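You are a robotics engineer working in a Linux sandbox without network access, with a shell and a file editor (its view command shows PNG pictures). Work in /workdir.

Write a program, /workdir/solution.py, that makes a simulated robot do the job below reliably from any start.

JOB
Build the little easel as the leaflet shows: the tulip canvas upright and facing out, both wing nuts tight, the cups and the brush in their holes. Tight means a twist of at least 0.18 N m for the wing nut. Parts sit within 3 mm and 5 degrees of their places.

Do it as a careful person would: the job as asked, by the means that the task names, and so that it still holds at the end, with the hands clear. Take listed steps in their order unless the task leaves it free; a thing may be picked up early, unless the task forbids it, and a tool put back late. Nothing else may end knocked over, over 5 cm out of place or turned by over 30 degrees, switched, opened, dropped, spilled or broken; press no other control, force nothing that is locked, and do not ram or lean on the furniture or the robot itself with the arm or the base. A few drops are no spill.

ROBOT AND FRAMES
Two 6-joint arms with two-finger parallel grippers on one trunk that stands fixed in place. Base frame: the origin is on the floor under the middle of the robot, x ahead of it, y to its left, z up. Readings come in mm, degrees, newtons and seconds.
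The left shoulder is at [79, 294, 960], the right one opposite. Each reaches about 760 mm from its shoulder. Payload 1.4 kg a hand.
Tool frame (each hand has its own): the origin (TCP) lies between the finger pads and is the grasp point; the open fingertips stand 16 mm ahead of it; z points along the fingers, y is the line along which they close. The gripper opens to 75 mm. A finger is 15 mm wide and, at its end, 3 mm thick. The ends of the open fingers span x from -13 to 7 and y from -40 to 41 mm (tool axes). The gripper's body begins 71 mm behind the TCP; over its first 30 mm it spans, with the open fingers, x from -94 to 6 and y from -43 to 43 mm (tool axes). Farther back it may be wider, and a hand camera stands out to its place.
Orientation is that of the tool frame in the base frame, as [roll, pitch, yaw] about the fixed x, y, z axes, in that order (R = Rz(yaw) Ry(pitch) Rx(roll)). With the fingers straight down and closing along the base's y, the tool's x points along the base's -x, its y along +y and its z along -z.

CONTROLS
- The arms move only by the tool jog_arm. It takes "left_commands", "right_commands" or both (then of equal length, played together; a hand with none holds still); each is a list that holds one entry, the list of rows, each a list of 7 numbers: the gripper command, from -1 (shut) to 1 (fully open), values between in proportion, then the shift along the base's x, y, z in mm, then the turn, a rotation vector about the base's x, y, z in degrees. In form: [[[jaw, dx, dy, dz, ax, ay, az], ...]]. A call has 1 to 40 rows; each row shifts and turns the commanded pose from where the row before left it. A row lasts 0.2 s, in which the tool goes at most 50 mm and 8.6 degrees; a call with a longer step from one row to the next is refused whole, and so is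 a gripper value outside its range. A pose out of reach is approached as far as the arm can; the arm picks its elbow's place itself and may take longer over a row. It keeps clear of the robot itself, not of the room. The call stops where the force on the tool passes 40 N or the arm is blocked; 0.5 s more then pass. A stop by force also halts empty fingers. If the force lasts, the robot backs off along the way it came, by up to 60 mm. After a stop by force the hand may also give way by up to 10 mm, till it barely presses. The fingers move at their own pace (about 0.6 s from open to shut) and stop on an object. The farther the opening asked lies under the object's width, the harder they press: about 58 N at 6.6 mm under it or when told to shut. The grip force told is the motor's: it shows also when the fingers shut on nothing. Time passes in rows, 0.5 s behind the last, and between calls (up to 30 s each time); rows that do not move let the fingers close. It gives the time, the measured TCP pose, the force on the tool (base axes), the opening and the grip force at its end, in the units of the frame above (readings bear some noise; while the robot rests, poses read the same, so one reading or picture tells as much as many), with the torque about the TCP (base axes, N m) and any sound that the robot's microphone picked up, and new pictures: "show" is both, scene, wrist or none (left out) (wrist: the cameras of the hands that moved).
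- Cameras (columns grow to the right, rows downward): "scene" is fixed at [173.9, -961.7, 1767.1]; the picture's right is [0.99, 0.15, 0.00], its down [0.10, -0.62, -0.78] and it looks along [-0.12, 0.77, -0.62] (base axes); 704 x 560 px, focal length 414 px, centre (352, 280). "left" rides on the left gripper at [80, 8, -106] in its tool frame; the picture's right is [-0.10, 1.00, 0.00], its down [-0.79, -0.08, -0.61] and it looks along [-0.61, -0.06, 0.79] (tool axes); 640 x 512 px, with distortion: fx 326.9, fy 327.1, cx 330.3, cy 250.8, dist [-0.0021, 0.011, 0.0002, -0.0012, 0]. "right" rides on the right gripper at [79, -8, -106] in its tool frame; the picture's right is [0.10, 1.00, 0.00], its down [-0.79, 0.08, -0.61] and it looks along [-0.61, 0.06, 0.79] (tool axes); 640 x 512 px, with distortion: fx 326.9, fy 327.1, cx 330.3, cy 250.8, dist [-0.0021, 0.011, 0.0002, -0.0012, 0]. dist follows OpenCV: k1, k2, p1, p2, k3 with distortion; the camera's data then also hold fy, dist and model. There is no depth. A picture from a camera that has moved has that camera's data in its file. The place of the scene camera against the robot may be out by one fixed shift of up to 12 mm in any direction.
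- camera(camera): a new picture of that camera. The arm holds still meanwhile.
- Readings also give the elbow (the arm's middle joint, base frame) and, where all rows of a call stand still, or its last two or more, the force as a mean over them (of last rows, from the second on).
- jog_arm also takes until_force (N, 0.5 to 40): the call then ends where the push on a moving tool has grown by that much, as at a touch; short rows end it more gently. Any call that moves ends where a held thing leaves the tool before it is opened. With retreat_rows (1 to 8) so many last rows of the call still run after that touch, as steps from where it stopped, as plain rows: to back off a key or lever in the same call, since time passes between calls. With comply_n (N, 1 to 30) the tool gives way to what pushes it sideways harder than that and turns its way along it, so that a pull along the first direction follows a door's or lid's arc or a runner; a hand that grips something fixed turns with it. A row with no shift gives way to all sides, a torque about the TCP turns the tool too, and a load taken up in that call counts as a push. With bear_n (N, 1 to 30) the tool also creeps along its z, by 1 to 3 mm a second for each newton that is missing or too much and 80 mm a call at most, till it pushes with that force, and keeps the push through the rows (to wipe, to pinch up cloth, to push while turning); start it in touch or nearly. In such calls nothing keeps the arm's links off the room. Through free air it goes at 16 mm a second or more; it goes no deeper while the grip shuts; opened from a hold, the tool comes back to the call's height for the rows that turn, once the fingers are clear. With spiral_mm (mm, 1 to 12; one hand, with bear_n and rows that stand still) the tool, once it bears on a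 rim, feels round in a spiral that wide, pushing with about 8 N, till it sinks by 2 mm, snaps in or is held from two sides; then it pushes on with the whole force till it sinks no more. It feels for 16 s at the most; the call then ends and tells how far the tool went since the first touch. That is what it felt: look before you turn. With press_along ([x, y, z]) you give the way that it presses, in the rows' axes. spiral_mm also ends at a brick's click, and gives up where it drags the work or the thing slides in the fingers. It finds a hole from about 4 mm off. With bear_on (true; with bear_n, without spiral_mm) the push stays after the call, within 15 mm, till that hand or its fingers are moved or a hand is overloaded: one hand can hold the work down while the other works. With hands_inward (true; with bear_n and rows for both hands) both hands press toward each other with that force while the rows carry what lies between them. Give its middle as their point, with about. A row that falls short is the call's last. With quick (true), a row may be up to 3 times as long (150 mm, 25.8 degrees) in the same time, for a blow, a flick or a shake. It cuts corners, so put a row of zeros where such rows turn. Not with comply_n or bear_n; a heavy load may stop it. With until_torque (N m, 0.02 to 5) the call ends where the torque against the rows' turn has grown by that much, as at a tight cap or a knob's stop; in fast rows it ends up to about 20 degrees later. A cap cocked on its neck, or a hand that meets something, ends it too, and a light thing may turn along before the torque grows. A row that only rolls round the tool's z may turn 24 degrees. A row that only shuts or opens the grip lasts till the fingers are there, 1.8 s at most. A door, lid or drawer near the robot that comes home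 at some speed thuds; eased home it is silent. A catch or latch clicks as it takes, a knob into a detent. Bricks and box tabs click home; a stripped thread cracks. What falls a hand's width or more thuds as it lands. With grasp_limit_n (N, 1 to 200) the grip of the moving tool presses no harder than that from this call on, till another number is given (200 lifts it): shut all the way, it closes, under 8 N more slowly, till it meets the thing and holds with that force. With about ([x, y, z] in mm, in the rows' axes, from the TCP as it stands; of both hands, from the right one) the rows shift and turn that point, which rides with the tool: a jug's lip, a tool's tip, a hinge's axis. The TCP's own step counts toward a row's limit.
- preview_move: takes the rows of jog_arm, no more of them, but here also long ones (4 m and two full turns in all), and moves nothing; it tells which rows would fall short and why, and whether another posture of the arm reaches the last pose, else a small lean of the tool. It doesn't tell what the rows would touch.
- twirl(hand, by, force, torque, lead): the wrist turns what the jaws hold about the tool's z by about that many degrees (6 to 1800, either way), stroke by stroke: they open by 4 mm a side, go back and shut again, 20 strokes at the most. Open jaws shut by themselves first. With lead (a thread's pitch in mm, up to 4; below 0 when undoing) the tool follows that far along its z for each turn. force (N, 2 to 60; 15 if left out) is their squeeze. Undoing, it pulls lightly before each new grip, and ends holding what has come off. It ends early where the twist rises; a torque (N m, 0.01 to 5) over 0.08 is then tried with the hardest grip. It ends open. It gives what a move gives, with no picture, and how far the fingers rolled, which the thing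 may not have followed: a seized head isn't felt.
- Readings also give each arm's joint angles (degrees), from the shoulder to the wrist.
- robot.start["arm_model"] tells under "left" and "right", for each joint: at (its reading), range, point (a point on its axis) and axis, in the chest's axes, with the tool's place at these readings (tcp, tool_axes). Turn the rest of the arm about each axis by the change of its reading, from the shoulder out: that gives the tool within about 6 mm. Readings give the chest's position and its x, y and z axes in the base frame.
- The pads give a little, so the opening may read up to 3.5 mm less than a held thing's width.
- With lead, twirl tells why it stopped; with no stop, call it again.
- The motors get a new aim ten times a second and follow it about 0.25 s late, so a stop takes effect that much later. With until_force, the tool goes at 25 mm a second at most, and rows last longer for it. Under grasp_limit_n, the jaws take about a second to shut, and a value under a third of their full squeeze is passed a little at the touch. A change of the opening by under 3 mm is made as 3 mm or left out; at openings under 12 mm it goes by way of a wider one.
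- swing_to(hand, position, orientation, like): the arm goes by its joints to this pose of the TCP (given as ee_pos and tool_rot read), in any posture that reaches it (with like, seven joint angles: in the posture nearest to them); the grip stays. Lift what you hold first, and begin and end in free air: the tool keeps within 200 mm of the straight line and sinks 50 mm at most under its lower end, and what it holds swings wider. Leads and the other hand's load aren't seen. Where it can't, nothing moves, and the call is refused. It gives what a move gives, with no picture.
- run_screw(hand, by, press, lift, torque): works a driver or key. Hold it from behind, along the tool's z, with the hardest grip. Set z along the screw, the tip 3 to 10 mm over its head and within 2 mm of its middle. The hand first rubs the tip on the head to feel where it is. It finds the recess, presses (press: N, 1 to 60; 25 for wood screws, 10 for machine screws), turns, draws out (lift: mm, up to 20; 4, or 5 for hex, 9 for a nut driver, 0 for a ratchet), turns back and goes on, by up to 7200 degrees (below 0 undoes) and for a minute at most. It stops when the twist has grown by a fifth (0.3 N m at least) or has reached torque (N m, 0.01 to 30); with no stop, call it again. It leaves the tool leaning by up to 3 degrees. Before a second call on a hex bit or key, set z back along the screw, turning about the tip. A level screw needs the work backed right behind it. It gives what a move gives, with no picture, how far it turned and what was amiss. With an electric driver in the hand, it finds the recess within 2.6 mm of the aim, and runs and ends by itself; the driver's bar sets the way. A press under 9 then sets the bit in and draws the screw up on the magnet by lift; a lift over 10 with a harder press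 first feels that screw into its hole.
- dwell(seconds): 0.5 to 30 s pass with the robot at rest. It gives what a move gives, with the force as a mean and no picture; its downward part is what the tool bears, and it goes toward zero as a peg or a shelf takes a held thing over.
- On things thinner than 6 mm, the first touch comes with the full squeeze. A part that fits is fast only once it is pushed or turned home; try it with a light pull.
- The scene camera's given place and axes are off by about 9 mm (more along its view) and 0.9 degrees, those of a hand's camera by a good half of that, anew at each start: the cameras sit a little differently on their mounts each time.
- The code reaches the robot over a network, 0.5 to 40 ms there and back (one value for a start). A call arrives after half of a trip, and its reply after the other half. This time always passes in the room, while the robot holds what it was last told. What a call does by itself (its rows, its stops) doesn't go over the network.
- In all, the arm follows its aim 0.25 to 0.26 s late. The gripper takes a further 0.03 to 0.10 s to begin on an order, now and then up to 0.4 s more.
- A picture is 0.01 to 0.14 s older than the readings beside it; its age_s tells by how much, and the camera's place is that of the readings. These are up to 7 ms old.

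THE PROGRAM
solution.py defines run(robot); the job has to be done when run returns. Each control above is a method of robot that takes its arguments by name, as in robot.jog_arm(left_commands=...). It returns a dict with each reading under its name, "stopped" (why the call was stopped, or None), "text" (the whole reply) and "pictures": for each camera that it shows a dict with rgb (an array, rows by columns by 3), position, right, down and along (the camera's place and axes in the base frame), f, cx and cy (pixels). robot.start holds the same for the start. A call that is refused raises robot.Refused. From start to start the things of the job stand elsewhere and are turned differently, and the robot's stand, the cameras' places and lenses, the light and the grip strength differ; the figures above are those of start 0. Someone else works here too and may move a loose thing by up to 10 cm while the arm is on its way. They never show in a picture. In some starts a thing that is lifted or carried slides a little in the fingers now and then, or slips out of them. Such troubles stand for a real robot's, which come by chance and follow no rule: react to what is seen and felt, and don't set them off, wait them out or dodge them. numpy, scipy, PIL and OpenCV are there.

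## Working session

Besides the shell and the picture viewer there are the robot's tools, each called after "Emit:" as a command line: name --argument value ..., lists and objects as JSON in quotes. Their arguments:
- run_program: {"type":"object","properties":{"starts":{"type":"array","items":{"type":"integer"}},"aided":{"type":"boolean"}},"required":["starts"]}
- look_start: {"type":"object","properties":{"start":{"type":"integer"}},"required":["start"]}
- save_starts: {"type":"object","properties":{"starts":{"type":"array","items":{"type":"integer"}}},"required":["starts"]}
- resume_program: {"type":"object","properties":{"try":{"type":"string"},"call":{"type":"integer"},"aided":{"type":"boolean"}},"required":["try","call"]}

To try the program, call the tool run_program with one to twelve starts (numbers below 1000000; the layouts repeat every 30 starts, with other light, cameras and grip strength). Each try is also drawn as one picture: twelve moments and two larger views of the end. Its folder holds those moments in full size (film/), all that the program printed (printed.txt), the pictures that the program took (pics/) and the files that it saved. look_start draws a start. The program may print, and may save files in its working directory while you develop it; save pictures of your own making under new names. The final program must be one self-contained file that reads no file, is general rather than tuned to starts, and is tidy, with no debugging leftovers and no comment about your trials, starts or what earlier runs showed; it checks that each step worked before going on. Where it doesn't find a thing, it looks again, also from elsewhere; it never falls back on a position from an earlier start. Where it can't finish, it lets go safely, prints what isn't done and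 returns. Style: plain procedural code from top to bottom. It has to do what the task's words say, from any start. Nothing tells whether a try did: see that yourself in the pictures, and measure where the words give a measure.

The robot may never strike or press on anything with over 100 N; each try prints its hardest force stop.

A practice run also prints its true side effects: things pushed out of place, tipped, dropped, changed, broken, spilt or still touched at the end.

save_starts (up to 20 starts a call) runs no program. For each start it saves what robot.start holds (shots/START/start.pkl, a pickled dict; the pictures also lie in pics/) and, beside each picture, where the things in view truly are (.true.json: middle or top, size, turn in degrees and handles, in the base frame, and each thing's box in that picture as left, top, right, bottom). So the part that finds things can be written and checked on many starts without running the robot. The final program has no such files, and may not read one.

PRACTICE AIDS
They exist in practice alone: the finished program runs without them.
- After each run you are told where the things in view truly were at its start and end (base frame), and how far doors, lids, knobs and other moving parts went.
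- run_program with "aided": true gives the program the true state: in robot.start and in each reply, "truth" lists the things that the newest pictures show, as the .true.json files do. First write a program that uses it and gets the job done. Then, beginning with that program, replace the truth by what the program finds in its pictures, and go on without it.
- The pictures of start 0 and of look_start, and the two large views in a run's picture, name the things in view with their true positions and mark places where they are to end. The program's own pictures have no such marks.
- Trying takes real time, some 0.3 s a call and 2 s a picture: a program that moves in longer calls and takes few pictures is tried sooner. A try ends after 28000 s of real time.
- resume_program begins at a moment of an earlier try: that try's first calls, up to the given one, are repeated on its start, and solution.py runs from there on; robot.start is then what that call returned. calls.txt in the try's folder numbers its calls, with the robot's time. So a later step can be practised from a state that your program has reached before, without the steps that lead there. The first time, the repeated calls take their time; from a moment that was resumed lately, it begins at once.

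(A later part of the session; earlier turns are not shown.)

```bash
cd /workdir && cat src/job.py
```

```text
# ---------------------------------------------------------------- sliding the base to where all steps are within reach

RIM = np.array([(x, y, -18) for x in np.linspace(-120, 120, 25) for y in np.linspace(-75, 75, 16) if abs(x) == 120 or abs(y) == 75])


def base_room(poses, thing):
    """How near the base comes to the thing in each of the poses."""
    return room(apply(poses, RIM), np.full(len(RIM), 5.0), boxes_of(thing['model'], thing['pose']))


def room_to_stay(poses, stay):
    """How near the base comes, in each of the poses, to the things that stay where they are; -1 off the table."""
    free = np.min([base_room(poses, S['things'][name]) for name in stay], 0)
    return np.where(on_table(apply(poses, RIM * [0.85, 0.8, 1]), 0).all(1), free, -1)


def step_cost(site, step):
    """How awkward the step is with the base at that site."""
    things, kind = scene_at(site, step), step['kind']
    cost = both_hands(place_costs, step, things)[0]
    poses = np.array([thing['pose'] for thing in S['things'].values() if thing['kind'] == kind])
    if kind in STORED and len(poses):
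        return min((both_hands(pick_costs, kind, poses, scenery(things))[0] + cost[:, None]).min((0, 2)).max(), cost.min() + 15)
    if kind == 'peg' and np.isfinite(cost.min()):
        beside = [scene_at(site @ shift(x, y), step) for x, y in ((6, 0), (-6, 0), (0, 6), (0, -6))]
        cost += 4 * sum(np.isinf(both_hands(pinch_costs, step, scene, 4)[0].min()) for scene in beside)
    return cost.min()


def site_cost(site):
    """How awkward the remaining steps are with the base at that site; for the second peg it may be slid once more."""
    total, steps = 0, sorted(STEPS[S['done']:], key=lambda step: step['kind'] != 'peg')
    for step in steps:
        total += min(step_cost(site, step), 40 if step is last_step('peg') and step is not STEPS[S['done']] else np.inf)
        if np.isinf(total):
            break
    return total


def fixtures():
    return [name for name, thing in S['things'].items() if thing['kind'] in HOLDERS + STORED]


def choose_site():
    """Settles on the pose for the base that best weighs easy steps against a long slide."""
    W, stay = S['things']['base']['pose'], fixtures()
    x, y, yaw = np.array(list(itertools.product((385, 392, 400, 415, 430), range(-220, 221, 10), range(-110, -69, 5)))).T
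    sites = np.concatenate([[W], shift(x, y, W[2, 3]) @ rz(yaw)])
    cost = norm(gap(W, sites)[:, :2]) / 60 + np.abs(gap(W, sites)[:, 5]) / 40 + (3 + S['done']) * (np.arange(len(sites)) > 0)
    cost += ((sites[:, 0, 3] - 410) / 25) ** 2 + (sites[:, 1, 3] / 150) ** 2 + (wrap(yaw_of(sites) + 90) / 20) ** 2
    cost[1:] += np.where(room_to_stay(sites[1:], stay) > 9, 0, np.inf)
    cost += 3 * np.sum([base_room(sites, thing) < 8 for thing in without('base', *stay).values()], 0)
    cost += sum(9 * np.exp(-norm(gap(site, sites)) / 20) for site in S['shunned'])
    tried = {}
    while np.isfinite(cost.min()) and sum(total < 68 for total in tried.values()) < 8 - len(tried) / 15:
        k = cost.argmin()
        tried[k], cost[k] = cost[k] + site_cost(sites[k]), np.inf
        cost += 1.5 * (norm(gap(sites[k], sites)) < 25)
    log('sites', *['%s %.0f: %.1f' % (sites[k][:2, 3].round(), yaw_of(sites[k]), tried[k]) for k in tried])
    for k in sorted(tried, key=tried.get)[:4]:
        tried[k] += 3 * sum(np.isinf(site_cost(sites[k] @ shift(x, y))) for x, y in ((4, 4), (-4, -4), (4, -4), (-4, 4)) if k > 0)
        if tried[k] == min(tried.values()):
            break
    if np.isinf(min(tried.values(), default=np.inf)):
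        raise Trouble('there is no room to build the easel')
    S['site'] = sites[min(tried, key=tried.get)]
    return True


def slides(start, site, count=600):
    """Ways to slide the base to the site, each turning it mostly at one place, and their lengths."""
    chance, way = np.random.default_rng(0), gap(start, site)
    paths, lengths = [], []
    for k in range(count):
        turn = way[5] - 360 * np.sign(way[5]) * (abs(way[5]) > 120 and k % 2)
        via = way[:2] * chance.uniform() + chance.normal(0, 60, 2) * chance.uniform() * (k > 1)
        first, second = np.sort(chance.uniform(-0.7, 1.7, 2).clip(0, 1))
        keys = np.array([(0, 0, 0), (*via, turn * first), (*via, turn * second), (*way[:2], turn)])
        gone = np.concatenate([[0], np.cumsum(norm(np.diff(keys, axis=0) * [1, 1, 2]) + 1e-6)])
        paths.append(nudged(start, np.column_stack([np.interp(np.linspace(0, gone[-1], 31), gone, key) for key in keys.T])))
        lengths.append(gone[-1])
    return np.array(paths), np.array(lengths)


def holds(path, things):
    """The moves, each with one grip, that take the base along the path; None if a stretch is out of reach."""
    cost, T = both_hands(pick_costs, 'base', path, scenery(things))
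    cost, moves, first = cost + grip_costs('base', boxes_of(S['things']['base']['model'], np.eye(4))[1:]), [], 0
    while first < len(path) - 1:
        worst = np.maximum.accumulate(cost[:, first:], 1)
        gain = np.arange(worst.shape[1])[:, None] * 6.0 / len(path) - worst - 50 * (np.arange(worst.shape[1]) == 0)[:, None]
        gain[:, -1] += 2
        side, count, grip = np.unravel_index(gain.argmax(), gain.shape)
        if count == 0:
            return None
        moves.append(dict(name='base', hand=list(SIDE)[side], grip=KINDS['base']['grips'][grip], T=T[side, first, grip], askew=0.0,
                          path=path[first:first + count + 1], cost=2 + worst[side, count, grip]))
        first += count
    return moves


def plan_slide(stay):
    """The path for the base, the parts that lie in its way, and the first move along it."""
    W = S['things']['base']['pose']
    paths, lengths = slides(W, S['site'])
    poses, loose = paths.reshape(-1, 4, 4), list(without('base', *stay))
    free = room_to_stay(poses, stay).reshape(len(paths), -1)
    free = (free - np.minimum(free[:, :1] - 7, 0) * np.linspace(1, 0, free.shape[1])).min(1)
    near = np.array([base_room(poses, S['things'][name]).reshape(len(paths), -1) for name in loose])
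    hit = (near < np.minimum(near[:, :, :1] - 2, 10)).any(2).T
    cost = np.where(free > 4, lengths / 100 + 20 / np.maximum(free, 1) + 3 * hit.sum(1), np.inf)
    plans = []
    for k in np.argsort(cost)[:40]:
        if np.isinf(cost[k]) or len(plans) > 3:
            break
        blockers = [name for name, touched in zip(loose, hit[k]) if touched]
        moves = holds(paths[k], without('base', *blockers))
        plans += [(cost[k] + sum(move['cost'] for move in moves), paths[k], blockers, moves)] if moves else []
    if not plans:
        S.update(shunned=S['shunned'] + [S['site']], prepared=0)
        raise Trouble('the base cannot be slid to a place within reach')
    cost, path, blockers, moves = min(plans, key=lambda plan: plan[0])
    log('slide plan', cost, path[[0, 15, -1], :2, 3].ravel(), blockers, [(move['hand'], len(move['path']), round(move['cost'], 1)) for move in moves])
    return path, blockers, moves[0]


def slide(move):
    """Grips the wall between the cup holes and slides the base along the move's path."""
    hand = move['hand']
    grasp(move)
    held = S['held']
    poses = move['path'] @ inv(held['pose'])
    poses = frame(np.linspace(1, 0, len(poses))[:, None] * gap(poses[0], tool(hand))[:3]) @ poses
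    forces = 3.5 * unit(np.diff(poses[:, :3, 3], axis=0))
    drive(hand, poses[1:], forces, PAD[:3, 3], (12, 4))
    force, lead = forces[-1], 0.0
    for _ in range(6):
        off, turn = off_by(hand, poses[-1], PAD[:3, 3]) * [1, 1, 0], gap(poses[-1], tool(hand))[5]
        log('  trailing', off, turn, force)
        if norm(off) < 2.2 and abs(turn) < 1.5:
            break
        force, lead = force - 0.13 * off, np.clip(lead - 0.7 * turn, -5, 5)
        force *= min(8 / norm(force), 1)
        drive(hand, [turned(poses[-1], PAD[:3, 3], lead * UP)] * 3, force, PAD[:3, 3], (6, 2))
    held['weight'] = 0
    relax(hand)
    pose = tool(hand) @ held['pose']
    log('slid', gap(move['path'][-1], pose))
    S['held'], S['things']['base'] = None, easel(shift(*pose[:2, 3], move['path'][0, 2, 3]) @ rz(yaw_of(pose)))
    set_grip(hand, wide('base'))
    retreat(hand)
    if not follow_base([look(hand)], 20):
        S['doubts'].add('base')


def carry_out(move):
    """Makes a planned move of a part from one place on the table to another."""
    log('=== MOVE', move['name'], move['hand'], move['cost'], move['askew'], move['spot'][:2, 3] if 'spot' in move else move.get('path', [None])[-1])
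    if np.isinf(move['cost']):
        raise Trouble('the ' + move['name'] + ' is out of reach')
    if 'motion' in move:
        return push(move)
    pick(move)
    put_down(move['hand'], move['spot'])
    if move['askew']:
        S['doubts'].add(move['name'])


def at_site():
    way = gap(S['things']['base']['pose'], S['site'])
    return norm(way[:2]) < 9 and abs(way[5]) < 4


def place_base():
    """Clears the way for the base and slides it on towards its site. True once it is there."""
    stay = fixtures()
    while not at_site():
        path, blockers, first = plan_slide(stay)
        if not blockers:
            slide(first)
            return False
        swept = [box for pose in path[::2] for box in boxes_of(BASE, pose)]
        swept += [(T, low - 8, high + 8) for T, low, high in swept]
        for name in blockers:
            move = any_move([name], None, swept)
            if np.isfinite(move['cost']):
                carry_out(move)
                return False
        stay += blockers
    if np.isinf(site_cost(S['things']['base']['pose'])):
        S['shunned'].append(S['site'])
        return not choose_site()
    S['home'] = S['things']['base']['pose']
    return True


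def tidy_up():
    """Moves one part that would be out of reach once the easel has grown. True if there is none."""
    for name, thing in without('base').items():
        kind = thing['kind']
        if kind not in HOLDERS + STORED:
            then = scene_at(S['site'], last_step(kind))
            now, later = (both_hands(pick_costs, kind, thing['pose'][None], scenery(dict(then, base=base)))[0] + own_costs(kind)
                          for base in (S['things']['base'], then['base']))
            in_line = np.abs(apply(inv(S['site']) @ thing['pose'], thing['model']['points'])[:, 0]).min() < 220
            if later.min() > now.min() + 2 or np.isinf(later.min()) and in_line:
                move = any_move([name], None)
                if np.isfinite(move['cost']):
                    carry_out(move)
                    return False
    return True


def learn_site():
    """Looks at the base from several sides, so that the arms are best known where they will work."""
    S['marks'].append(S['things']['base']['pose'])
    for hand in SIDE:
        park(OTHER[hand])
        study_base(hand, 3)
    S['site'] = S['things']['base']['pose']
    return True


# ---------------------------------------------------------------- the job

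def build(step):
    """Makes the next move for this step."""
    S['site'] = S['things']['base']['pose']
    names = [name for name, thing in S['things'].items() if step['kind'] in thing['kind']]
    move = any_move(names, step)
    if 'goal' not in move or np.isinf(move['cost']):
        return carry_out(move)
    log('=== FIT', move['name'], move['hand'], move['cost'])
    pick(move)
    before = S['failed']
    S['failed'] = before + [move, dict(move, T=S['site'] @ move['goal'] @ move['grip']['pose'])]
    hands = bring(step, move['goal'])
    checkpoint(goal=move['goal'], hands=hands)
    S['held']['fitting'] = True
    insert(step, move['goal'], hands)
    S['failed'] = before
    release(step, move['goal'])


def release(step, goal):
    """Lets go of the part in the easel, and notes it as still to be checked."""
    hand = S['held']['hand']
    seat = frame(step['out'] * height_of(step, goal) * (step['kind'] in ('peg', 'nut'))) @ goal
    if step['kind'] == 'canvas':
        set_grip(hand, opening(hand) + 8)
    relax(hand)
    held = let_go(hand)
    S['things'][held['name']] = dict(new_thing(held['kind'], S['things']['base']['pose'] @ seat), seat=seat, by=hand)
    S['unchecked'] = held['name']
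    retreat(hand)


def in_the_way(name, step):
    """The part that leaves the hands no room to press the peg home, or None."""
    near = [None] + [other for distance, other in neighbours([S['things'][name]['pose'][:3, 3]], name)]
    return next((other for k, other in enumerate(near) if np.isfinite(both_hands(pinch_costs, step, without(*near[:k + 1]))[0].min())), None)


def check(step):
    """Counts the step as done if its part is seen in its place; else the part has to be sought."""
    name, before = S['unchecked'], S['things']['base']['pose']
    if S['riding']:
        S['things'][name], S['riding'] = dict(S['riding'], pose=before @ S['riding']['seat']), None
        S['things']['base'] = easel(before)
    blocker = step['kind'] == 'peg' and in_the_way(name, step)
    if blocker:
        return carry_out(any_move([blocker], None))
    there = screw_down(name, step) if step['kind'] == 'nut' else is_there(name, step)
    log_truth(name)
    if there and step['kind'] == 'peg' and not pinch_home(name, step):
        raise Trouble('the ' + name + ' would not go home')
    if not there:
        hunt('base')
        if norm(gap(before, S['things']['base']['pose'])) > 7:
            raise Trouble('the easel has been moved')
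    S['unchecked'] = None
    if not there:
        S['doubts'].add(name)
        raise Trouble('the ' + name + ' did not stay in its place')
    del S['things'][name]
    S.update(done=S['done'] + 1, failed=[])
    S['things']['base'] = easel(S['things']['base']['pose'])


def free_hands():
    """Puts down what a hand still holds and draws both hands back from the work."""
    held = S['held']
    if held and held.pop('fitting', False):
        hand, step = held['hand'], STEPS[S['done']]
        S['goal'][hand], W = tool(hand), S['things']['base']['pose']
        goal = min(step['goal'] @ KINDS[held['kind']]['same'], key=lambda goal: norm(gap(W @ goal, tool(hand) @ held['pose'])[3:]))
        glide(hand, frame(W[:3, :3] @ step['out'] * max(step['lead'] + 12 - height_of(step, goal), 0)) @ tool(hand), 4)
        if held['kind'] == 'peg' and height_of(step, goal) < step['lead'] + 2:
            release(step, goal)
    if S['held'] and held['kind'] == 'base':
        S['things']['base'] = easel(tool(held['hand']) @ let_go(held['hand'])['pose'])
        S['doubts'].add('base')
    elif S['held']:
        park(OTHER[held['hand']])
        put_down(held['hand'], held['source'])
    for hand in SIDE:
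        if tool(hand)[2, 3] < TABLE + 230:
            S['lag'][hand] = np.zeros(6)
            retreat(hand, 30)
    S['upset'] = False


def has_strayed():
    """True if the easel has been pushed far from its site, or to where a step can't be done."""
    W = S['things']['base']['pose']
    return norm(gap(S['home'], W) * [1, 1, 0, 0, 0, 2]) > 35 or np.isinf(site_cost(W))


def prepare_anew():
    """Has the site settled again; a part that is still to be checked counts as one with the easel meanwhile."""
    S['prepared'] = 0
    if S['unchecked'] in S['things']:
        S['riding'] = S['things'].pop(S['unchecked'])
        S['things']['base'] = easel(S['things']['base']['pose'])


PREPARATIONS = (choose_site, place_base, learn_site, tidy_up)


def work_on(troubled):
    """Does the one thing that is due next."""
    if S['upset']:
        free_hands()
    elif S['doubts']:
        hunt(min(S['doubts']))
    elif S['prepared'] > 1 and (troubled or not S['unchecked']) and has_strayed():
        prepare_anew()
    elif S['prepared'] < len(PREPARATIONS):
        S['prepared'] += PREPARATIONS[S['prepared']]()
    elif S['unchecked']:
        check(STEPS[S['done']])
    else:
        build(STEPS[S['done']])


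def finish_step():
    """Works till one more step is done, and sorts out whatever goes wrong on the way."""
    done, troubles = S['done'], []
    while S['done'] == done:
        try:
            checkpoint()
            work_on(any(troubles))
            troubles.append(None)
        except (Trouble, S['robot'].Refused, ValueError) as trouble:
            log('TROUBLE', trouble, '' if isinstance(trouble, Trouble) else __import__('traceback').format_exc())
            S['upset'] = True
            troubles.append(Trouble(trouble))
        if len(troubles) > 70 or sum(map(bool, troubles)) > 9:
            raise next(filter(None, troubles[::-1]), Trouble('the parts keep getting in each other\'s way'))


def run(robot):
    begin(robot)
    try:
        survey()
        while S['done'] < len(STEPS):
            finish_step()
        print('The easel is built.')
    except Trouble as trouble:
        print('Stopped because', trouble, '- still to be fitted:', ', '.join(step['kind'] for step in STEPS[S['done']:]))
        with contextlib.suppress(Trouble):
            free_hands()
    for hand in SIDE:
        with contextlib.suppress(Trouble):
            park(hand)
    log_end()
```

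```bash
cd /workdir && sed -n 1,560p src/work.py
```

```text
# ---------------------------------------------------------------- going places

def load_of(hand):
    held = S['held']
    if held is None or held['hand'] != hand:
        return None
    balls = fill(held['model'])
    return np.column_stack([apply(held['pose'], balls[:, :3]), balls[:, 3]])


def travel(hand, T, width=None):
    """Takes the tool to T on a way that is free of all that is known, the slower the less room there is."""
    if hand in S['adrift']:
        anchor(hand)
    load, start, boxes = load_of(hand), angles(hand), obstacles(hand)
    path = route(hand, start, solve_arm(hand, T)[0], width or opening(hand), boxes, load)
    if path is None:
        raise Trouble('no free way for the ' + hand + ' arm')
    q = finely([start] + path, 7)
    free = minimum_filter1d(clearance(hand, q, width or opening(hand), boxes, load), 13)
    rows = np.cumsum(1 / np.clip(free / 4, 2.5, 10)).astype(int)
    S['goal'][hand], S['lag'][hand] = T, np.zeros(6)
    aims = in_rows(hand, beyond(hand, q[np.diff(rows, append=-1) != 0]), (42, 7.5) if load is None else (30, 6))
    if len(aims) > 1:
        aims = np.concatenate([aims[:-1], between(aims[-2], aims[-1], 6)[[2, 4, 5]]])
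    if not send(hand, aims, width) or hand not in S['adrift'] and norm(gap(tool(hand), T)[:3]) > 16:
        log('stopped off', gap(T, tool(hand)))
        anchor(hand)
        S['goal'][hand] = tool(hand)
        raise Trouble('the ' + hand + ' arm was stopped on its way')
    if hand in S['adrift']:
        anchor(hand)
        S['goal'][hand] = tool(hand)


def posture(hand, x, y, z, yaw, pitch):
    """A tool pose given for the left hand, mirrored for the right one."""
    return shift(x, SIDE[hand] * y, z) @ rz(SIDE[hand] * yaw) @ ry(-pitch) @ frame(R=DOWN)


def park(hand):
    T = posture(hand, 250, 480, 1000, 30, 10)
    if norm(gap(tool(hand), T)[:3]) > 30:
        travel(hand, T, 75)


def effort(hand, poses, width, boxes, least=2.0):
    """How awkward it is to pass through poses (stations, candidates, 4, 4); infinite where it can't be done."""
    q, slack = solve_arm(hand, poses)
    slack = slack.min(0)
    cost = np.full(len(slack), np.inf)
    for some in np.array_split(np.nonzero(slack > 3)[0], len(slack) // 3000 + 1):
        if len(some):
            free, bulk = np.reshape(clearances(hand, q[:, some].reshape(-1, 6), width, boxes), (2, len(q), -1)).min(1).clip(1)
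            cost[some] = np.where(free > least, 8 / (slack[some] - 1) + 5 / free + 20 / (bulk + 6) - 0.43, np.inf)
    return cost


# ---------------------------------------------------------------- looking closely

def firmness(pose, shifts, turns):
    """A prior in a model's own frame, from spreads along and about the axes that its pose is given in."""
    R = np.kron(np.eye(2), pose[:3, :3])
    return R.T @ np.diag(1 / np.square([*shifts, *turns])) @ R


def in_front(view, name):
    """The other things, as they might hide this one in the view."""
    others = [(thing['model'], inv(view['pose']) @ thing['pose']) for key, thing in S['things'].items() if key != name]
    held, other = S['held'], OTHER[view['hand']]
    if held:
        others.append((held['model'], inv(view['pose']) @ tool(held['hand']) @ held['pose']))
    return others + [(PLATFORM, inv(view['pose'])), (bulky(round(opening(other)), other), inv(view['pose']) @ tool(other))]


def sight(view, name, reach=0, slack=4.0):
    """Fits a thing that rests on the table to the view, near where it was last seen.

    The brush and the canvas may lean in their holders; they then count as standing straight where the fingers would take them.
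    """
    thing, others = S['things'][name], in_front(view, name)

    def fitted(pose, tilt):
        prior = inv(view['pose']) @ pose
        start = best_shift(view, thing['model'], prior, reach, others) if reach else prior
        hold = firmness(pose, (slack, slack, 1.0), (tilt, tilt, slack))
        result = fit(view, thing['model'], start, hold, others, (6, 4, 2.5, 1.5, 1, 0.8) if reach else (2.5, 1.5, 1, 0.8), prior)
        return dict(result, pose=view['pose'] @ result['C'])

    result = fitted(thing['pose'], 0.3)
    if result['support'] < 0.75 and thing['kind'] in LEANS and thing['pose'][2, 2] > 0.9:
        best = max((fitted(thing['pose'] @ shift(z=z) @ frame(R=rot(lean)) @ shift(z=-z), 2) for lean in LEANS[name] for z in (0, 70)),
                   key=lambda r: r['support'])
        if best['support'] > max(result['support'] + 0.12, 0.7):
            result = dict(best, pose=frame(apply(best['pose'], 70 * UP) - 70 * UP) @ rz(yaw_of(best['pose'])))
    log_fit(view, name, thing['model'], result, others, gap(thing['pose'], result['pose']))
    return result


LEANS = {'brush': apply(rz(np.arange(0, 360, 60)), (4.5, 0, 0)), 'canvas': np.outer((-10, -5, 5, 10), (1, 0, 0))}


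def lookouts(hand, point, distance, boxes, count=500):
    """Tool poses, in free air and within reach, from which the hand's camera sees the point."""
    chance = S['chance']
    heading = np.degrees(np.arctan2(point[1] - 300 * SIDE[hand], point[0] - 60))
    turn = rz(heading + chance.uniform(-110, 110, count)) @ ry(chance.uniform(-60, 20, count)) @ rx(chance.uniform(-30, 30, count))
    poses = frame(point) @ turn @ frame(R=DOWN) @ shift(0.37 * distance - 80, 0, 106 - 0.93 * distance)
    return poses[np.isfinite(effort(hand, poses[None], 75, boxes, 25)) & (poses[:, 2, 3] > TABLE + 80)]


def look_at(hand, name, distance):
    """A view of the thing from about that distance, from where most of it is in sight."""
    thing = S['things'][name]
    poses = lookouts(hand, thing['pose'][:3, 3], distance, obstacles(hand))[:8]
    views = [dict(S['blank'][hand], pose=T @ S['mount'][hand]) for T in poses]
    shown = [len(contour(view, thing['model'], inv(view['pose']) @ thing['pose'], in_front(view, name))[0]) for view in views]
    if shown:
        travel(hand, poses[np.argmax(shown)], 75)
    return look(hand)


def study_base(hand, count):
    """Looks at the base from postures unlike those before, which teaches the arm's errors."""
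    for _ in range(count):
        poses = lookouts(hand, S['things']['base']['pose'][:3, 3], 250, obstacles(hand))
        if len(poses) == 0:
            return
        before = np.array([np.zeros(6)] + [s['q'] for s in S['sights'] if s['hand'] == hand])
        travel(hand, poses[norm(solve_arm(hand, poses)[0][:, None] - before).min(1).argmax()], 75)
        view = look(hand)
        result = fit(view, BASE, best_shift(view, BASE, inv(view['pose']) @ S['marks'][-1], 25), [15, 15, 15, 4, 4, 4],
                     in_front(view, 'base'), (6, 4, 2.5, 1.5, 1, 0.8))
        log_fit(view, 'study', BASE, result, (), gap(S['marks'][-1], view['pose'] @ result['C']))
        if result['support'] > 0.75 and result['count'] > 100:
            note_sight(view, result, len(S['marks']) - 1)
            calibrate()
            S['things']['base']['pose'] = S['marks'][-1]
        elif result['support'] < 0.5 and result['count'] > 100:
            S['doubts'].add('base')
            raise Trouble('the base is not where it was')


# ---------------------------------------------------------------- choosing a grip

def grip_poses(kind):
    return np.array([grip['pose'] for grip in KINDS[kind]['grips']])


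def wide(kind, askew=0.0):
    """The opening with which the fingers come down on a part, when turned askew to it by so many degrees."""
    a, width = np.radians(abs(askew)), KINDS[kind]['grips'][0]['width']
    return width + 16 + 150 * a if kind == 'canvas' else (width + 24 * np.sin(a)) / np.cos(a) + 16 - 8 * (a > 0)


def way_up(kind, T, askew):
    """The shift from the grip to where the tool hovers; a canvas that has been tilted in its slot comes out aslant."""
    return 30 * unit(UP - T[..., :3, 1] * T[..., 2:3, 1]) if kind == 'canvas' and askew else HOVER * UP


def both_hands(function, *arguments):
    return [np.array(part) for part in zip(*[function(hand, *arguments) for hand in SIDE])]


def distrust(hand, T):
    """The extra cost of tool poses like those that have failed in this step."""
    return sum(3 * np.exp(-norm((T - move['T']) * [3, 3, 3, 0.02]).sum(-1)) for move in S['failed'] if move['hand'] == hand)


def pick_costs(hand, kind, poses, boxes, askew=0.0):
    """For each pose of a part and each grip: the least cost of taking it so, and the tool's pose for that.

    A part that is gripped askew turns into line as the fingers shut: the canvas tilts in its slot, all else turns on the table.
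    """
    G, same = grip_poses(kind), KINDS[kind]['same']
    T = poses[:, None, None] @ same[:, None] @ G
    pivots = frame(apply(T, PAD[:3, 3])) if kind != 'canvas' else poses[:, None, None] @ shift(z=6.5) @ ry(90)
    T = pivots @ rz(askew) @ inv(pivots) @ T
    cost = np.full(T.shape[:3], np.inf)
    some = (T[..., 2, 2] < -0.3) & (np.abs(T[..., 2, 1]) < 0.22) & (wide(kind, askew) <= 75)
    lifts = frame(np.array([0, 0.45, 1])[:, None, None] * way_up(kind, T[some], askew))
    cost[some] = effort(hand, lifts @ T[some], wide(kind, askew), boxes)
    if kind == 'washer':
        cost[some] += effort(hand, T[some][None], 20, boxes, 1.5) / 2 + 10 * (apply(T[some], (0, 0, 16))[:, 2] < TABLE + 1.5)
    cost += distrust(hand, T)
    best = cost.argmin(1)
    index = np.arange(len(poses))[:, None], best, np.arange(len(G))
    return cost[index], T[index]


def place_costs(hand, step, things):
    """For each grip: the least cost of putting the part in its place with it, and the part's goal in the base for that."""
    kind = step['kind']
    G, width = grip_poses(kind), KINDS[kind]['grips'][0]['width']
    goals = step['goal'] @ (spins(rz, 15) if kind == 'nut' else KINDS[kind]['same'])
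    stations = [frame(step['out'] * height) for height in np.linspace(5 * (kind in ('washer', 'nut')), step['lead'], 4)]
    stations += [frame(step['hover'])]
    T = (things['base']['pose'] @ np.array(stations))[:, None, None] @ goals[:, None] @ G
    boxes = scenery(things) + [(np.eye(4), np.array(ROBOT[0][0]) - 15, np.array(ROBOT[0][1]) + 15)]
    cost = effort(hand, T.reshape(len(stations), -1, 4, 4), min(width + 8, 75), boxes, 1.2).reshape(T.shape[1:3]) + distrust(hand, T[0])
    after = both_hands(pinch_costs if kind == 'peg' else wrench_costs, step, things, 3)[0].min() / 2 if kind in ('peg', 'nut') else 0
    return cost.min(0) + own_costs(kind) + after, goals[cost.argmin(0)]


def grip_costs(kind, boxes):
    """The grips' own costs; infinite for those in which the hand would meet these boxes of the part."""
    balls = np.vstack([hand_balls(round(wide(kind))), [87, 0, -115, 24]])
    free = room(apply(grip_poses(kind), balls[:, :3]), balls[:, 3], boxes)
    return np.array([grip['cost'] for grip in KINDS[kind]['grips']]) + np.where(free > 2, 0, np.inf)


@functools.lru_cache(20)
def own_costs(kind):
    return grip_costs(kind, boxes_of(KINDS[kind]['model'], np.eye(4)))


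@functools.lru_cache(20)
def built(count):
    """The easel after so many steps."""
    return joined((BASE, np.eye(4)), *[(KINDS[step['kind']]['model'], step['goal']) for step in STEPS[:count]])


def easel(pose):
    """The base with all that has been fitted to it; it is recognised by its own edges alone."""
    return {'kind': 'base', 'model': dict(BASE, solids=built(S['done'] + bool(S['riding']))['solids']), 'pose': pose}


def scene_at(site, step):
    """The easel at the site as it will be before the step, with all that will still be in its holder then."""
    count = [other is step for other in STEPS].index(True)
    gone = [other['kind'] for other in STEPS[:count + 1]]
    things = {name: thing for name, thing in S['things'].items() if thing['kind'] in HOLDERS + STORED and thing['kind'] not in gone}
    return dict(things, base={'model': built(count), 'pose': site})


def last_step(kind):
    return [step for step in STEPS if step['kind'] in kind][-1]


def free_spots(kind, boxes, count=160):
    """Poses in which such a part could rest on the table with room about it."""
    model = KINDS[kind]['model']
    balls, chance = fill(model, 30), np.random.default_rng(S['done'] + len(S['failed']))
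    x, y, yaw = chance.uniform([240, -560, 0], [520, 560, 360], (4000, 3)).T
    poses = shift(x, y, TABLE) @ rz(yaw) @ centred(model, KINDS[kind]['rest'])
    centres = apply(poses, balls[:, :3])
    free = room(centres, balls[:, 3], boxes, 35) * on_table(centres, 35).all(1)
    order = np.argsort(-free, kind='stable')[:count]
    return poses[order[free[order] > 5]]


def next_move(name, step, things, keep_off=()):
    """The cheapest next move of the part among these things: into the easel, or to a spot from which it gets there.

    Without a step the part is only put by for later, clear of the boxes keep_off.
    """
    kind, pose, boxes = S['things'][name]['kind'], S['things'][name]['pose'][None], scenery(things)

    def move(cost, T, askew=0.0, **target):
        side, grip = np.unravel_index(cost.argmin(), cost.shape)
        return dict(name=name, cost=cost.min(), hand=list(SIDE)[side], grip=KINDS[kind]['grips'][grip], T=T[side, 0, grip], askew=askew,
                    **{key: value[side, grip] for key, value in target.items()})

    take, T = both_hands(pick_costs, kind, pose, boxes)
    finish, goals, tipped = take[:, 0] + np.inf, T[:, 0], kind == 'tipped cup'
    if not tipped:
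        finish, goals = both_hands(place_costs, step or last_step(kind), things if step else scene_at(S['site'], last_step(kind)))
    moves = [move(take[:, 0] + finish + (0 if step else np.inf), T, goal=goals)]
    if moves[0]['cost'] < 5 or np.isinf(finish).all() and not tipped:
        return moves[0]
    later = boxes + boxes_of(built(len(STEPS)), S['site'])
    pegs_due = any(other['kind'] == 'peg' for other in STEPS[S['done']:])
    taken = later + list(keep_off) + [(inv(S['site']), *box) for box in ELBOW_ROOM[:1 + pegs_due]]
    spots = np.concatenate([free_spots(way, taken) for way in [kind, 'cup'][:1 + tipped]])
    if len(spots) == 0:
        return moves[0]
    at_spot, tools = both_hands(pick_costs, kind, spots, later)
    for _ in range(3):
        to_go = np.where(tipped & (spots[:, 2, 2] > 0.9), 0, (at_spot + finish[:, None]).min((0, 2)))
        onward = at_spot + own_costs(kind) + to_go[:, None] + (8 if kind in STORED else 3)
        finish = np.minimum(finish, onward.min(1))
    spot = np.take_along_axis(tools, onward.argmin(1)[:, None, :, None, None], 1)[:, 0] @ inv(grip_poses(kind))
    moves.append(move(take[:, 0] + onward.min(1), T, spot=spot))
    for askew in np.outer(KINDS[kind].get('askew', (8, 16, 25, 35)), (1, -1)).ravel():
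        if min(m['cost'] for m in moves) > 9 + abs(askew) / 8 + 5 * (kind in STORED):
            take, T = both_hands(pick_costs, kind, pose, boxes, askew)
            extra = abs(askew) / 2 if kind == 'canvas' else 2 + abs(askew) / 8
            moves.append(move(take[:, 0] + onward.min(1) + extra, T, askew, spot=spot))
    return min(moves, key=lambda m: m['cost'])


def neighbours(points, *but):
    """The parts that can be put aside, each after its distance from the points, the nearest first."""
    return sorted((norm(apply(thing['pose'], thing['model']['points'])[:, None] - points).min(), name)
                  for name, thing in without(*but).items() if thing['kind'] not in ('base', 'washer', 'brush') + HOLDERS)


def plan_move(name, step, keep_off=(), waiting=()):
    """The part's next move or, if other parts are in its way, the next move of one of these."""
    move, things = next_move(name, step, without(name), keep_off), S['things']
    if move['cost'] < 20 or len(waiting) > 1:
        return move
    near = [things[name]['pose'][:3, 3]] + [apply(S['site'], spot) for spot in ((0, -110, 0), (-170, 30, 0), (170, 30, 0)) if step]
    blockers = [other for distance, other in neighbours(near, name, *waiting)[:6]]
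    easier = next_move(name, step, without(name, *blockers), keep_off)
    if not easier['cost'] + 12 < move['cost']:
        return move
    for other in blockers[::-1]:
        fewer = [blocker for blocker in blockers if blocker != other]
        trial = next_move(name, step, without(name, *fewer), keep_off) if fewer else move
        if trial['cost'] < easier['cost'] + 8:
            blockers, easier = fewer, trial
    keep_off = list(keep_off) + arm_boxes(easier['hand'], solve_arm(easier['hand'], easier['T'])[0])
    firsts = [plan_move(other, None, keep_off, (*waiting, name)) for other in blockers]
    moves = [dict(first, cost=first['cost'] + easier['cost'] + 8 * (len(blockers) - 1)) for first in firsts]
    return min(moves + [move], key=lambda option: option['cost'])


def fingers_behind(hand, point, ahead, top, boxes, count):
    """Poses in which the shut fingers, just over the table, would first touch a part up to that high at the point.

    Gives them with the way up from there and the height of the touch. Where room is scarce, more are drawn round the roomiest.
    """
    balls, heading = hand_balls(0), np.degrees(np.arctan2(point[1] - 300 * SIDE[hand], point[0] - 60))
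    leans = S['chance'].uniform([-140, -64, -62, 5], [140, 40, 62, top + 5], (count, 4))
    for spread in (5, 3, 2, 0):
        turns = rz(heading + leans[:, 0]) @ ry(leans[:, 1]) @ rx(leans[:, 2]) @ frame(R=DOWN)
        at = apply(turns, balls[:, :3])
        height = at[..., 2] - (at[..., 2] - balls[:, 3]).min(1, keepdims=True) + 1.5
        first = np.arange(len(at)), np.where(height < leans[:, 3:], at @ ahead + balls[:, 3], -np.inf).argmax(1)
        T = frame(point * [1, 1, 0] + (TABLE + height[first])[:, None] * UP - at[first] - balls[first[1], 3:] * ahead) @ turns
        up = 12 * UP - 20 * T[:, :3, 2]
        q, slack = solve_arm(hand, frame([up, 0 * up]) @ T)
        slack -= 360 * (balls[(height - balls[:, 3]).argmin(1), 3] > 3)
        some = np.argsort(-slack.min(0))[:max((slack.min(0) > 0).sum(), 1)]
        ease = np.minimum(slack[:, some], clearance(hand, q[:, some].reshape(-1, 6), 0, boxes).reshape(2, -1)).min(0)
        if (ease > 5).sum() > 8 or ease.max() < -4 * spread:
            break
        leans = np.tile(leans[some[np.argsort(-ease)[:10]]], (25, 1))
        leans[10:, :3] += S['chance'].normal(0, spread, leans[10:, :3].shape)
    some = some[ease > 2]
    return T[some], up[some], height[first][some]


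def pushes(kind, pose, boxes, tries):
    """The pushes that a part can be given, square to a side: at the middle they shift it, near one end they turn it about the other."""
    model, found = KINDS[kind]['model'], []
    middle, own = apply(pose, KINDS[kind]['middle']) * [1, 1, 0] + (TABLE + 4) * UP, boxes_of(model, pose)
    balls, size, core = fill(model, 12), np.ptp(bounds(model)), [(T, low + 1.5, high - 1.5) for T, low, high in own]
    centres, gone = apply(pose, balls[:, :3]), np.arange(0, min(1.3 * size + 10, 110), 18)
    for turn, end in itertools.product(range(0, 360, 90 if size > 60 else 30), (0, -1, 1)):
        ahead, across = rz(yaw_of(pose @ inv(KINDS[kind]['rest'])) + turn)[:3, :2].T
        length = np.ptp(centres @ across)
        if end and length < 60:
            continue
        ray = middle + 0.3 * end * length * across - np.arange(150.0)[:, None] * ahead
        start = ray[np.nonzero(room(ray[:, None], np.zeros(1), own) < 6)[0].max()]
        pivot = middle - (0.45 * end * length or 1e5) * across
        motions = frame(pivot) @ rz(-np.degrees(gone / ((start - pivot) @ across))) @ frame(-pivot)
        free = room(apply(motions, centres), balls[:, 3], boxes)
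        count = np.cumprod((free > np.minimum(free[0] - 1 + gone / 6, 5)) & on_table(apply(motions, centres), -20).all(1)).sum()
        path = apply(motions, start) - start + 6 * ahead
        far = norm(np.abs(apply(motions, middle)[:, :2]) - [60, 300]).clip(480)
        toil = 3 + gone / 60 + (far - far[0]).clip(0) / 3
        for hand in list(SIDE) * int(count > 1):
            T, up, height = fingers_behind(hand, start, ahead, centres[:, 2].max() + 5 - TABLE, boxes + core, tries)
            if len(T) == 0:
                continue
            cost = effort(hand, frame([up, 0 * up]) @ T, 0, boxes, 4) + height / 8
            cost += effort(hand, frame([up, up / 2, 0 * up]) @ T, 0, own, 2.5) / 4
            some, worst = np.argsort(cost)[:40], 0
            for k in range(1, count):
                worst = np.maximum(worst, effort(hand, (frame(path[k]) @ T[some])[None], 0, boxes, 4))
                best = (cost[some] + worst).argmin()
                found.append(dict(cost=cost[some[best]] + worst[best] + toil[k], hand=hand, T=T[some[best]], askew=0.0,
                                  up=up[some[best]], path=path[:k + 1], motion=motions[k], pose=motions[k] @ pose))
    return [push for push in found if np.isfinite(push['cost'])]


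def plan_push(name):
    """The first of up to three pushes that bring a part to where it can be gripped, or None."""
    kind, boxes = S['things'][name]['kind'], scenery(without(name))
    plans = [dict(name=name, pose=S['things'][name]['pose'], cost=0)]
    for depth in range(3):
        plans = [{**push, **plan, 'pose': push['pose'], 'cost': plan['cost'] + push['cost']}
                 for plan in plans for push in pushes(kind, plan['pose'], boxes, max(14000 // len(plans) ** 2, 500))]
        if not plans:
            break
        poses = np.array([plan['pose'] for plan in plans])
        cost = np.min([(both_hands(pick_costs, kind, poses, boxes, askew)[0] + own_costs(kind)).min((0, 2)) + abs(askew) / 5
                       for askew in (0, -16, 16)], 0) * 2 + [plan['cost'] for plan in plans]
        if np.isfinite(cost.min()):
            return plans[cost.argmin()]
        plans = [plans[k] for k in np.random.default_rng(0).permutation(len(plans))[:20]]
    return None


def make_room(name, keep_off):
    """The move of a neighbour that leaves no room for a push, or None."""
    points = apply(S['things'][name]['pose'], S['things'][name]['model']['points'])
    keep_off = list(keep_off) + [(np.eye(4), points.min(0) - 130, points.max(0) + 130)]
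    moves = (next_move(other, None, without(other), keep_off) for distance, other in neighbours(points, name) if distance < 130)
    return next((move for move in moves if np.isfinite(move['cost'])), None)


def any_move(names, step, keep_off=()):
    """The cheapest next move of one of these parts; failing that, a push for a part that is hard to grip where it lies."""
    move = min((plan_move(name, step, keep_off) for name in names), key=lambda move: move['cost'])
    for name in dict.fromkeys([*names, move['name']]) if move['cost'] > 40 else ():
        kind, pose = S['things'][name]['kind'], S['things'][name]['pose']
        take = both_hands(pick_costs, kind, pose[None], scenery(without(name)))[0] + own_costs(kind)
        if kind not in STORED + ('cup',) and take.min() > 8:
            first = plan_push(name) or np.isinf(move['cost']) and make_room(name, keep_off)
            if first:
                return first
    return move


HOLDERS = ('rack', 'stand', 'leaflet')
STORED = ('canvas', 'washer', 'brush')
# What the hands need free round the easel: before it, and at its sides till the pegs are in.
ELBOW_ROOM = np.array([[(-130, -230, 12), (130, 0, 200)], [(-215, -70, -8), (215, 130, 200)]])
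HOVER = 45.0


# ---------------------------------------------------------------- taking and putting

def retreat(hand, distance=HOVER):
    """Draws the open hand straight back to where it has most room."""
    T, boxes = tool(hand), obstacles(hand)
    ways = unit([UP, UP - T[:3, 2], -T[:3, 2], -T[:3, 2] * [1, 1, 0.2]])
    q, slack = solve_arm(hand, frame(ways * np.linspace(0.15, 1, 6)[:, None, None] * distance) @ T)
    free = clearance(hand, q.reshape(-1, 6), opening(hand), boxes).reshape(6, -1)
    score = np.minimum(free.min(0), 3) * 10 + free[-1] + 10 * np.minimum(slack.min(0), 0)
    S['goal'][hand] = T
    glide(hand, frame(ways[score.argmax()] * distance) @ T, 8)


def close_look(move, up, width):
    """Hovers over the part, and gives the move's tool pose anew for where the part is seen to be."""
    hand, name, thing = move['hand'], move['name'], S['things'][move['name']]
    park(OTHER[hand])
    roomy = clearance(hand, solve_arm(hand, frame([0.7 * up, up]) @ move['T'])[0], 75, obstacles(hand)).min() > 8
    S['failed'].append(move)
    travel(hand, frame(up) @ move['T'], 75 if roomy else width)
    result = sight(tinted(look(hand)), name, 21)
    if result['count'] < 25:
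        result = sight(tinted(look_at(hand, name, 170)), name, 21)
        travel(hand, frame(up) @ move['T'], width)
    if result['support'] < (0.7 if np.ptp(bounds(thing['model'])) > 60 else 0.55) - 0.15 * ('hunted' in thing):
        S['doubts'].add(name)
        raise Trouble('the ' + name + ' is not where it was')
    S['failed'].pop()
    before, slid = thing['pose'], gap(thing['pose'], result['pose'])
    thing['pose'] = nudged(before, slid[[0, 1, 5]])
    return shift(z=slid[2]) @ thing['pose'] @ inv(before) @ move['T']


def push(move):
    """Sets the shut fingers down behind the part and pushes it over the table."""
    hand, name, path, up = (move[key] for key in ('hand', 'name', 'path', 'up'))
    T, thing, ahead = close_look(move, up, 0), S['things'][name], unit(path[-1] - path[-2])
    glide(hand, frame(up) @ T, width=0)
    settle(hand, T, (0, 0, 16), 1.2, tries=3, step=6)
    drive(hand, frame(path) @ T, ahead * KINDS[thing['kind']]['weight'] / 2, pace=(5, 3))
    log('pushed along', path[-1], gap(T, tool(hand)))
    S['doubts'].add(name)
    S['failed'].append(move)
    glide(hand, frame(-7 * ahead) @ S['goal'][hand], 4)
    thing['pose'] = move['motion'] @ thing['pose']
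    retreat(hand, 30)


def grasp(move):
    """Takes hold of a part as planned, after a close look at it. Gives the way up from there."""
    hand, name, grip, askew = (move[key] for key in ('hand', 'name', 'grip', 'askew'))
    thing = S['things'][name]
    kind, up = KINDS[thing['kind']], way_up(thing['kind'], move['T'], askew)
    T = close_look(move, up, wide(thing['kind'], askew))
    S['failed'].append(move)
    glide(hand, frame(up * 0.6) @ T, width=wide(thing['kind'], askew))
    settle(hand, frame(6 * unit(up)) @ T, PAD[:3, 3], 1.2, tries=3)
    settle(hand, T, PAD[:3, 3], 0.8, tries=3)
    if grip['dip']:
        glide(hand, shift(z=-grip['dip']) @ T, 1.5)
    set_grip(hand, 0, 2, grasp_limit_n=kind.get('force', 200))
    log('gripped', name, opening(hand), S['now'][hand + '_gripper_force'], off_by(hand, T, PAD[:3, 3]))
    if not grip['width'] - 4.5 < opening(hand) < (wide(thing['kind'], askew) - 4 if askew else grip['width'] + 2 + 3 * (name == 'base')):
        set_grip(hand, wide(thing['kind'], askew))
        S['doubts'].add(name)
        raise Trouble('the fingers missed the ' + name)
    S['failed'].pop()
    pose = inv(grip['pose'])
    slid = gap(pose @ frame(kind['middle']), inv(tool(hand)) @ T @ pose @ frame(kind['middle'])) * [1, 0, 1, 0, 1, 0]
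    pose = frame(apply(pose, kind['middle']) + slid[:3], rot(slid[3:]) @ pose[:3, :3]) @ inv(frame(kind['middle']))
    S['held'] = dict(S['things'].pop(name), name=name, hand=hand, pose=pose, taken=pose, weight=kind['weight'],
                     width=min(opening(hand), grip['width'] - 2), source=thing['pose'])
    return up


def pick(move):
    hand, up = move['hand'], grasp(move)
    if move['askew']:
        relax(hand)
    load, lifts = load_of(hand), frame(np.array([[0.3], [0.5], [0.75], [1]]) * up) @ S['goal'][hand]
    free = room(apply(lifts, load[:, :3]), load[:, 3], scenery({})) > 4
    glide(hand, lifts[max(np.cumprod(free).sum() - 1, 0)], 8)
    log('lifted', gap(S['goal'][hand], tool(hand)))


def let_go(hand):
    held, S['held'] = S['held'], None
    drive(hand, [S['goal'][hand]] * 3, width=min(opening(hand) + 10, 75))
    return held


def put_down(hand, pose):
    """Sets the held part down on the table at pose."""
    T = pose @ inv(S['held']['pose'])
    travel(hand, shift(z=HOVER) @ T)
    settle(hand, shift(z=6) @ T, PAD[:3, 3], 1.5, tries=2)
    glide(hand, shift(z=-1) @ T, 3)
    held = let_go(hand)
    S['things'][held['name']] = new_thing(held['kind'], pose)
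    retreat(hand)


def easel_parts(step):
    """The model, in the base's frame, of what the step's part fits into, and how well its place is known.

    The uprights have play, so only the edges near the mouth count for what goes onto them.
    """
    model, mouths = built(S['done']), apply(frame(step['out'] * step['lead']) @ step['goal'], np.array(step['tips'], float))
    height = mouths[0, 2]
    if height <= 0:
        model = S['things']['base']['model']
    else:
        near = (norm(model['points'][:, None] - mouths).min(1) < 55) & (model['points'][:, 2] > 0.1)
        rods = [rod for rod in model['rods'] if norm(rod[0] - mouths).min() < 55]
        model = dict(model, rods=rods, **{key: model[key][near] for key in ('points', 'tangents', 'ids')})
    play = 1.5 + height / 100
    return model, known_about(frame(mouths.mean(0)), (play, play, 1.0), (0.3, 0.3, 0.3 + play / 5))


def around(view):
    """What may hide the held part and what may hide its mate, placed in the view."""
    held, back = S['held'], inv(view['pose'])
    hand, W = back @ tool(held['hand']), back @ S['things']['base']['pose']
    others = [(thing['model'], back @ thing['pose']) for name, thing in S['things'].items()
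              if name != 'base' and norm(thing['pose'][:2, 3] - S['things']['base']['pose'][:2, 3]) < 330]
    if view['hand'] != held['hand']:
        others.append((bulky(round(opening(held['hand'])), held['hand']), hand))
    return others + [(S['things']['base']['model'], W)], others + [(held['model'], hand @ held['pose'])]


def slop(C, point):
    """The spread, in a model's frame, that a fit has beyond its own reckoning: most along the line of sight."""
    line = (inv(C)[:3, 3] - point) * 0.008
```

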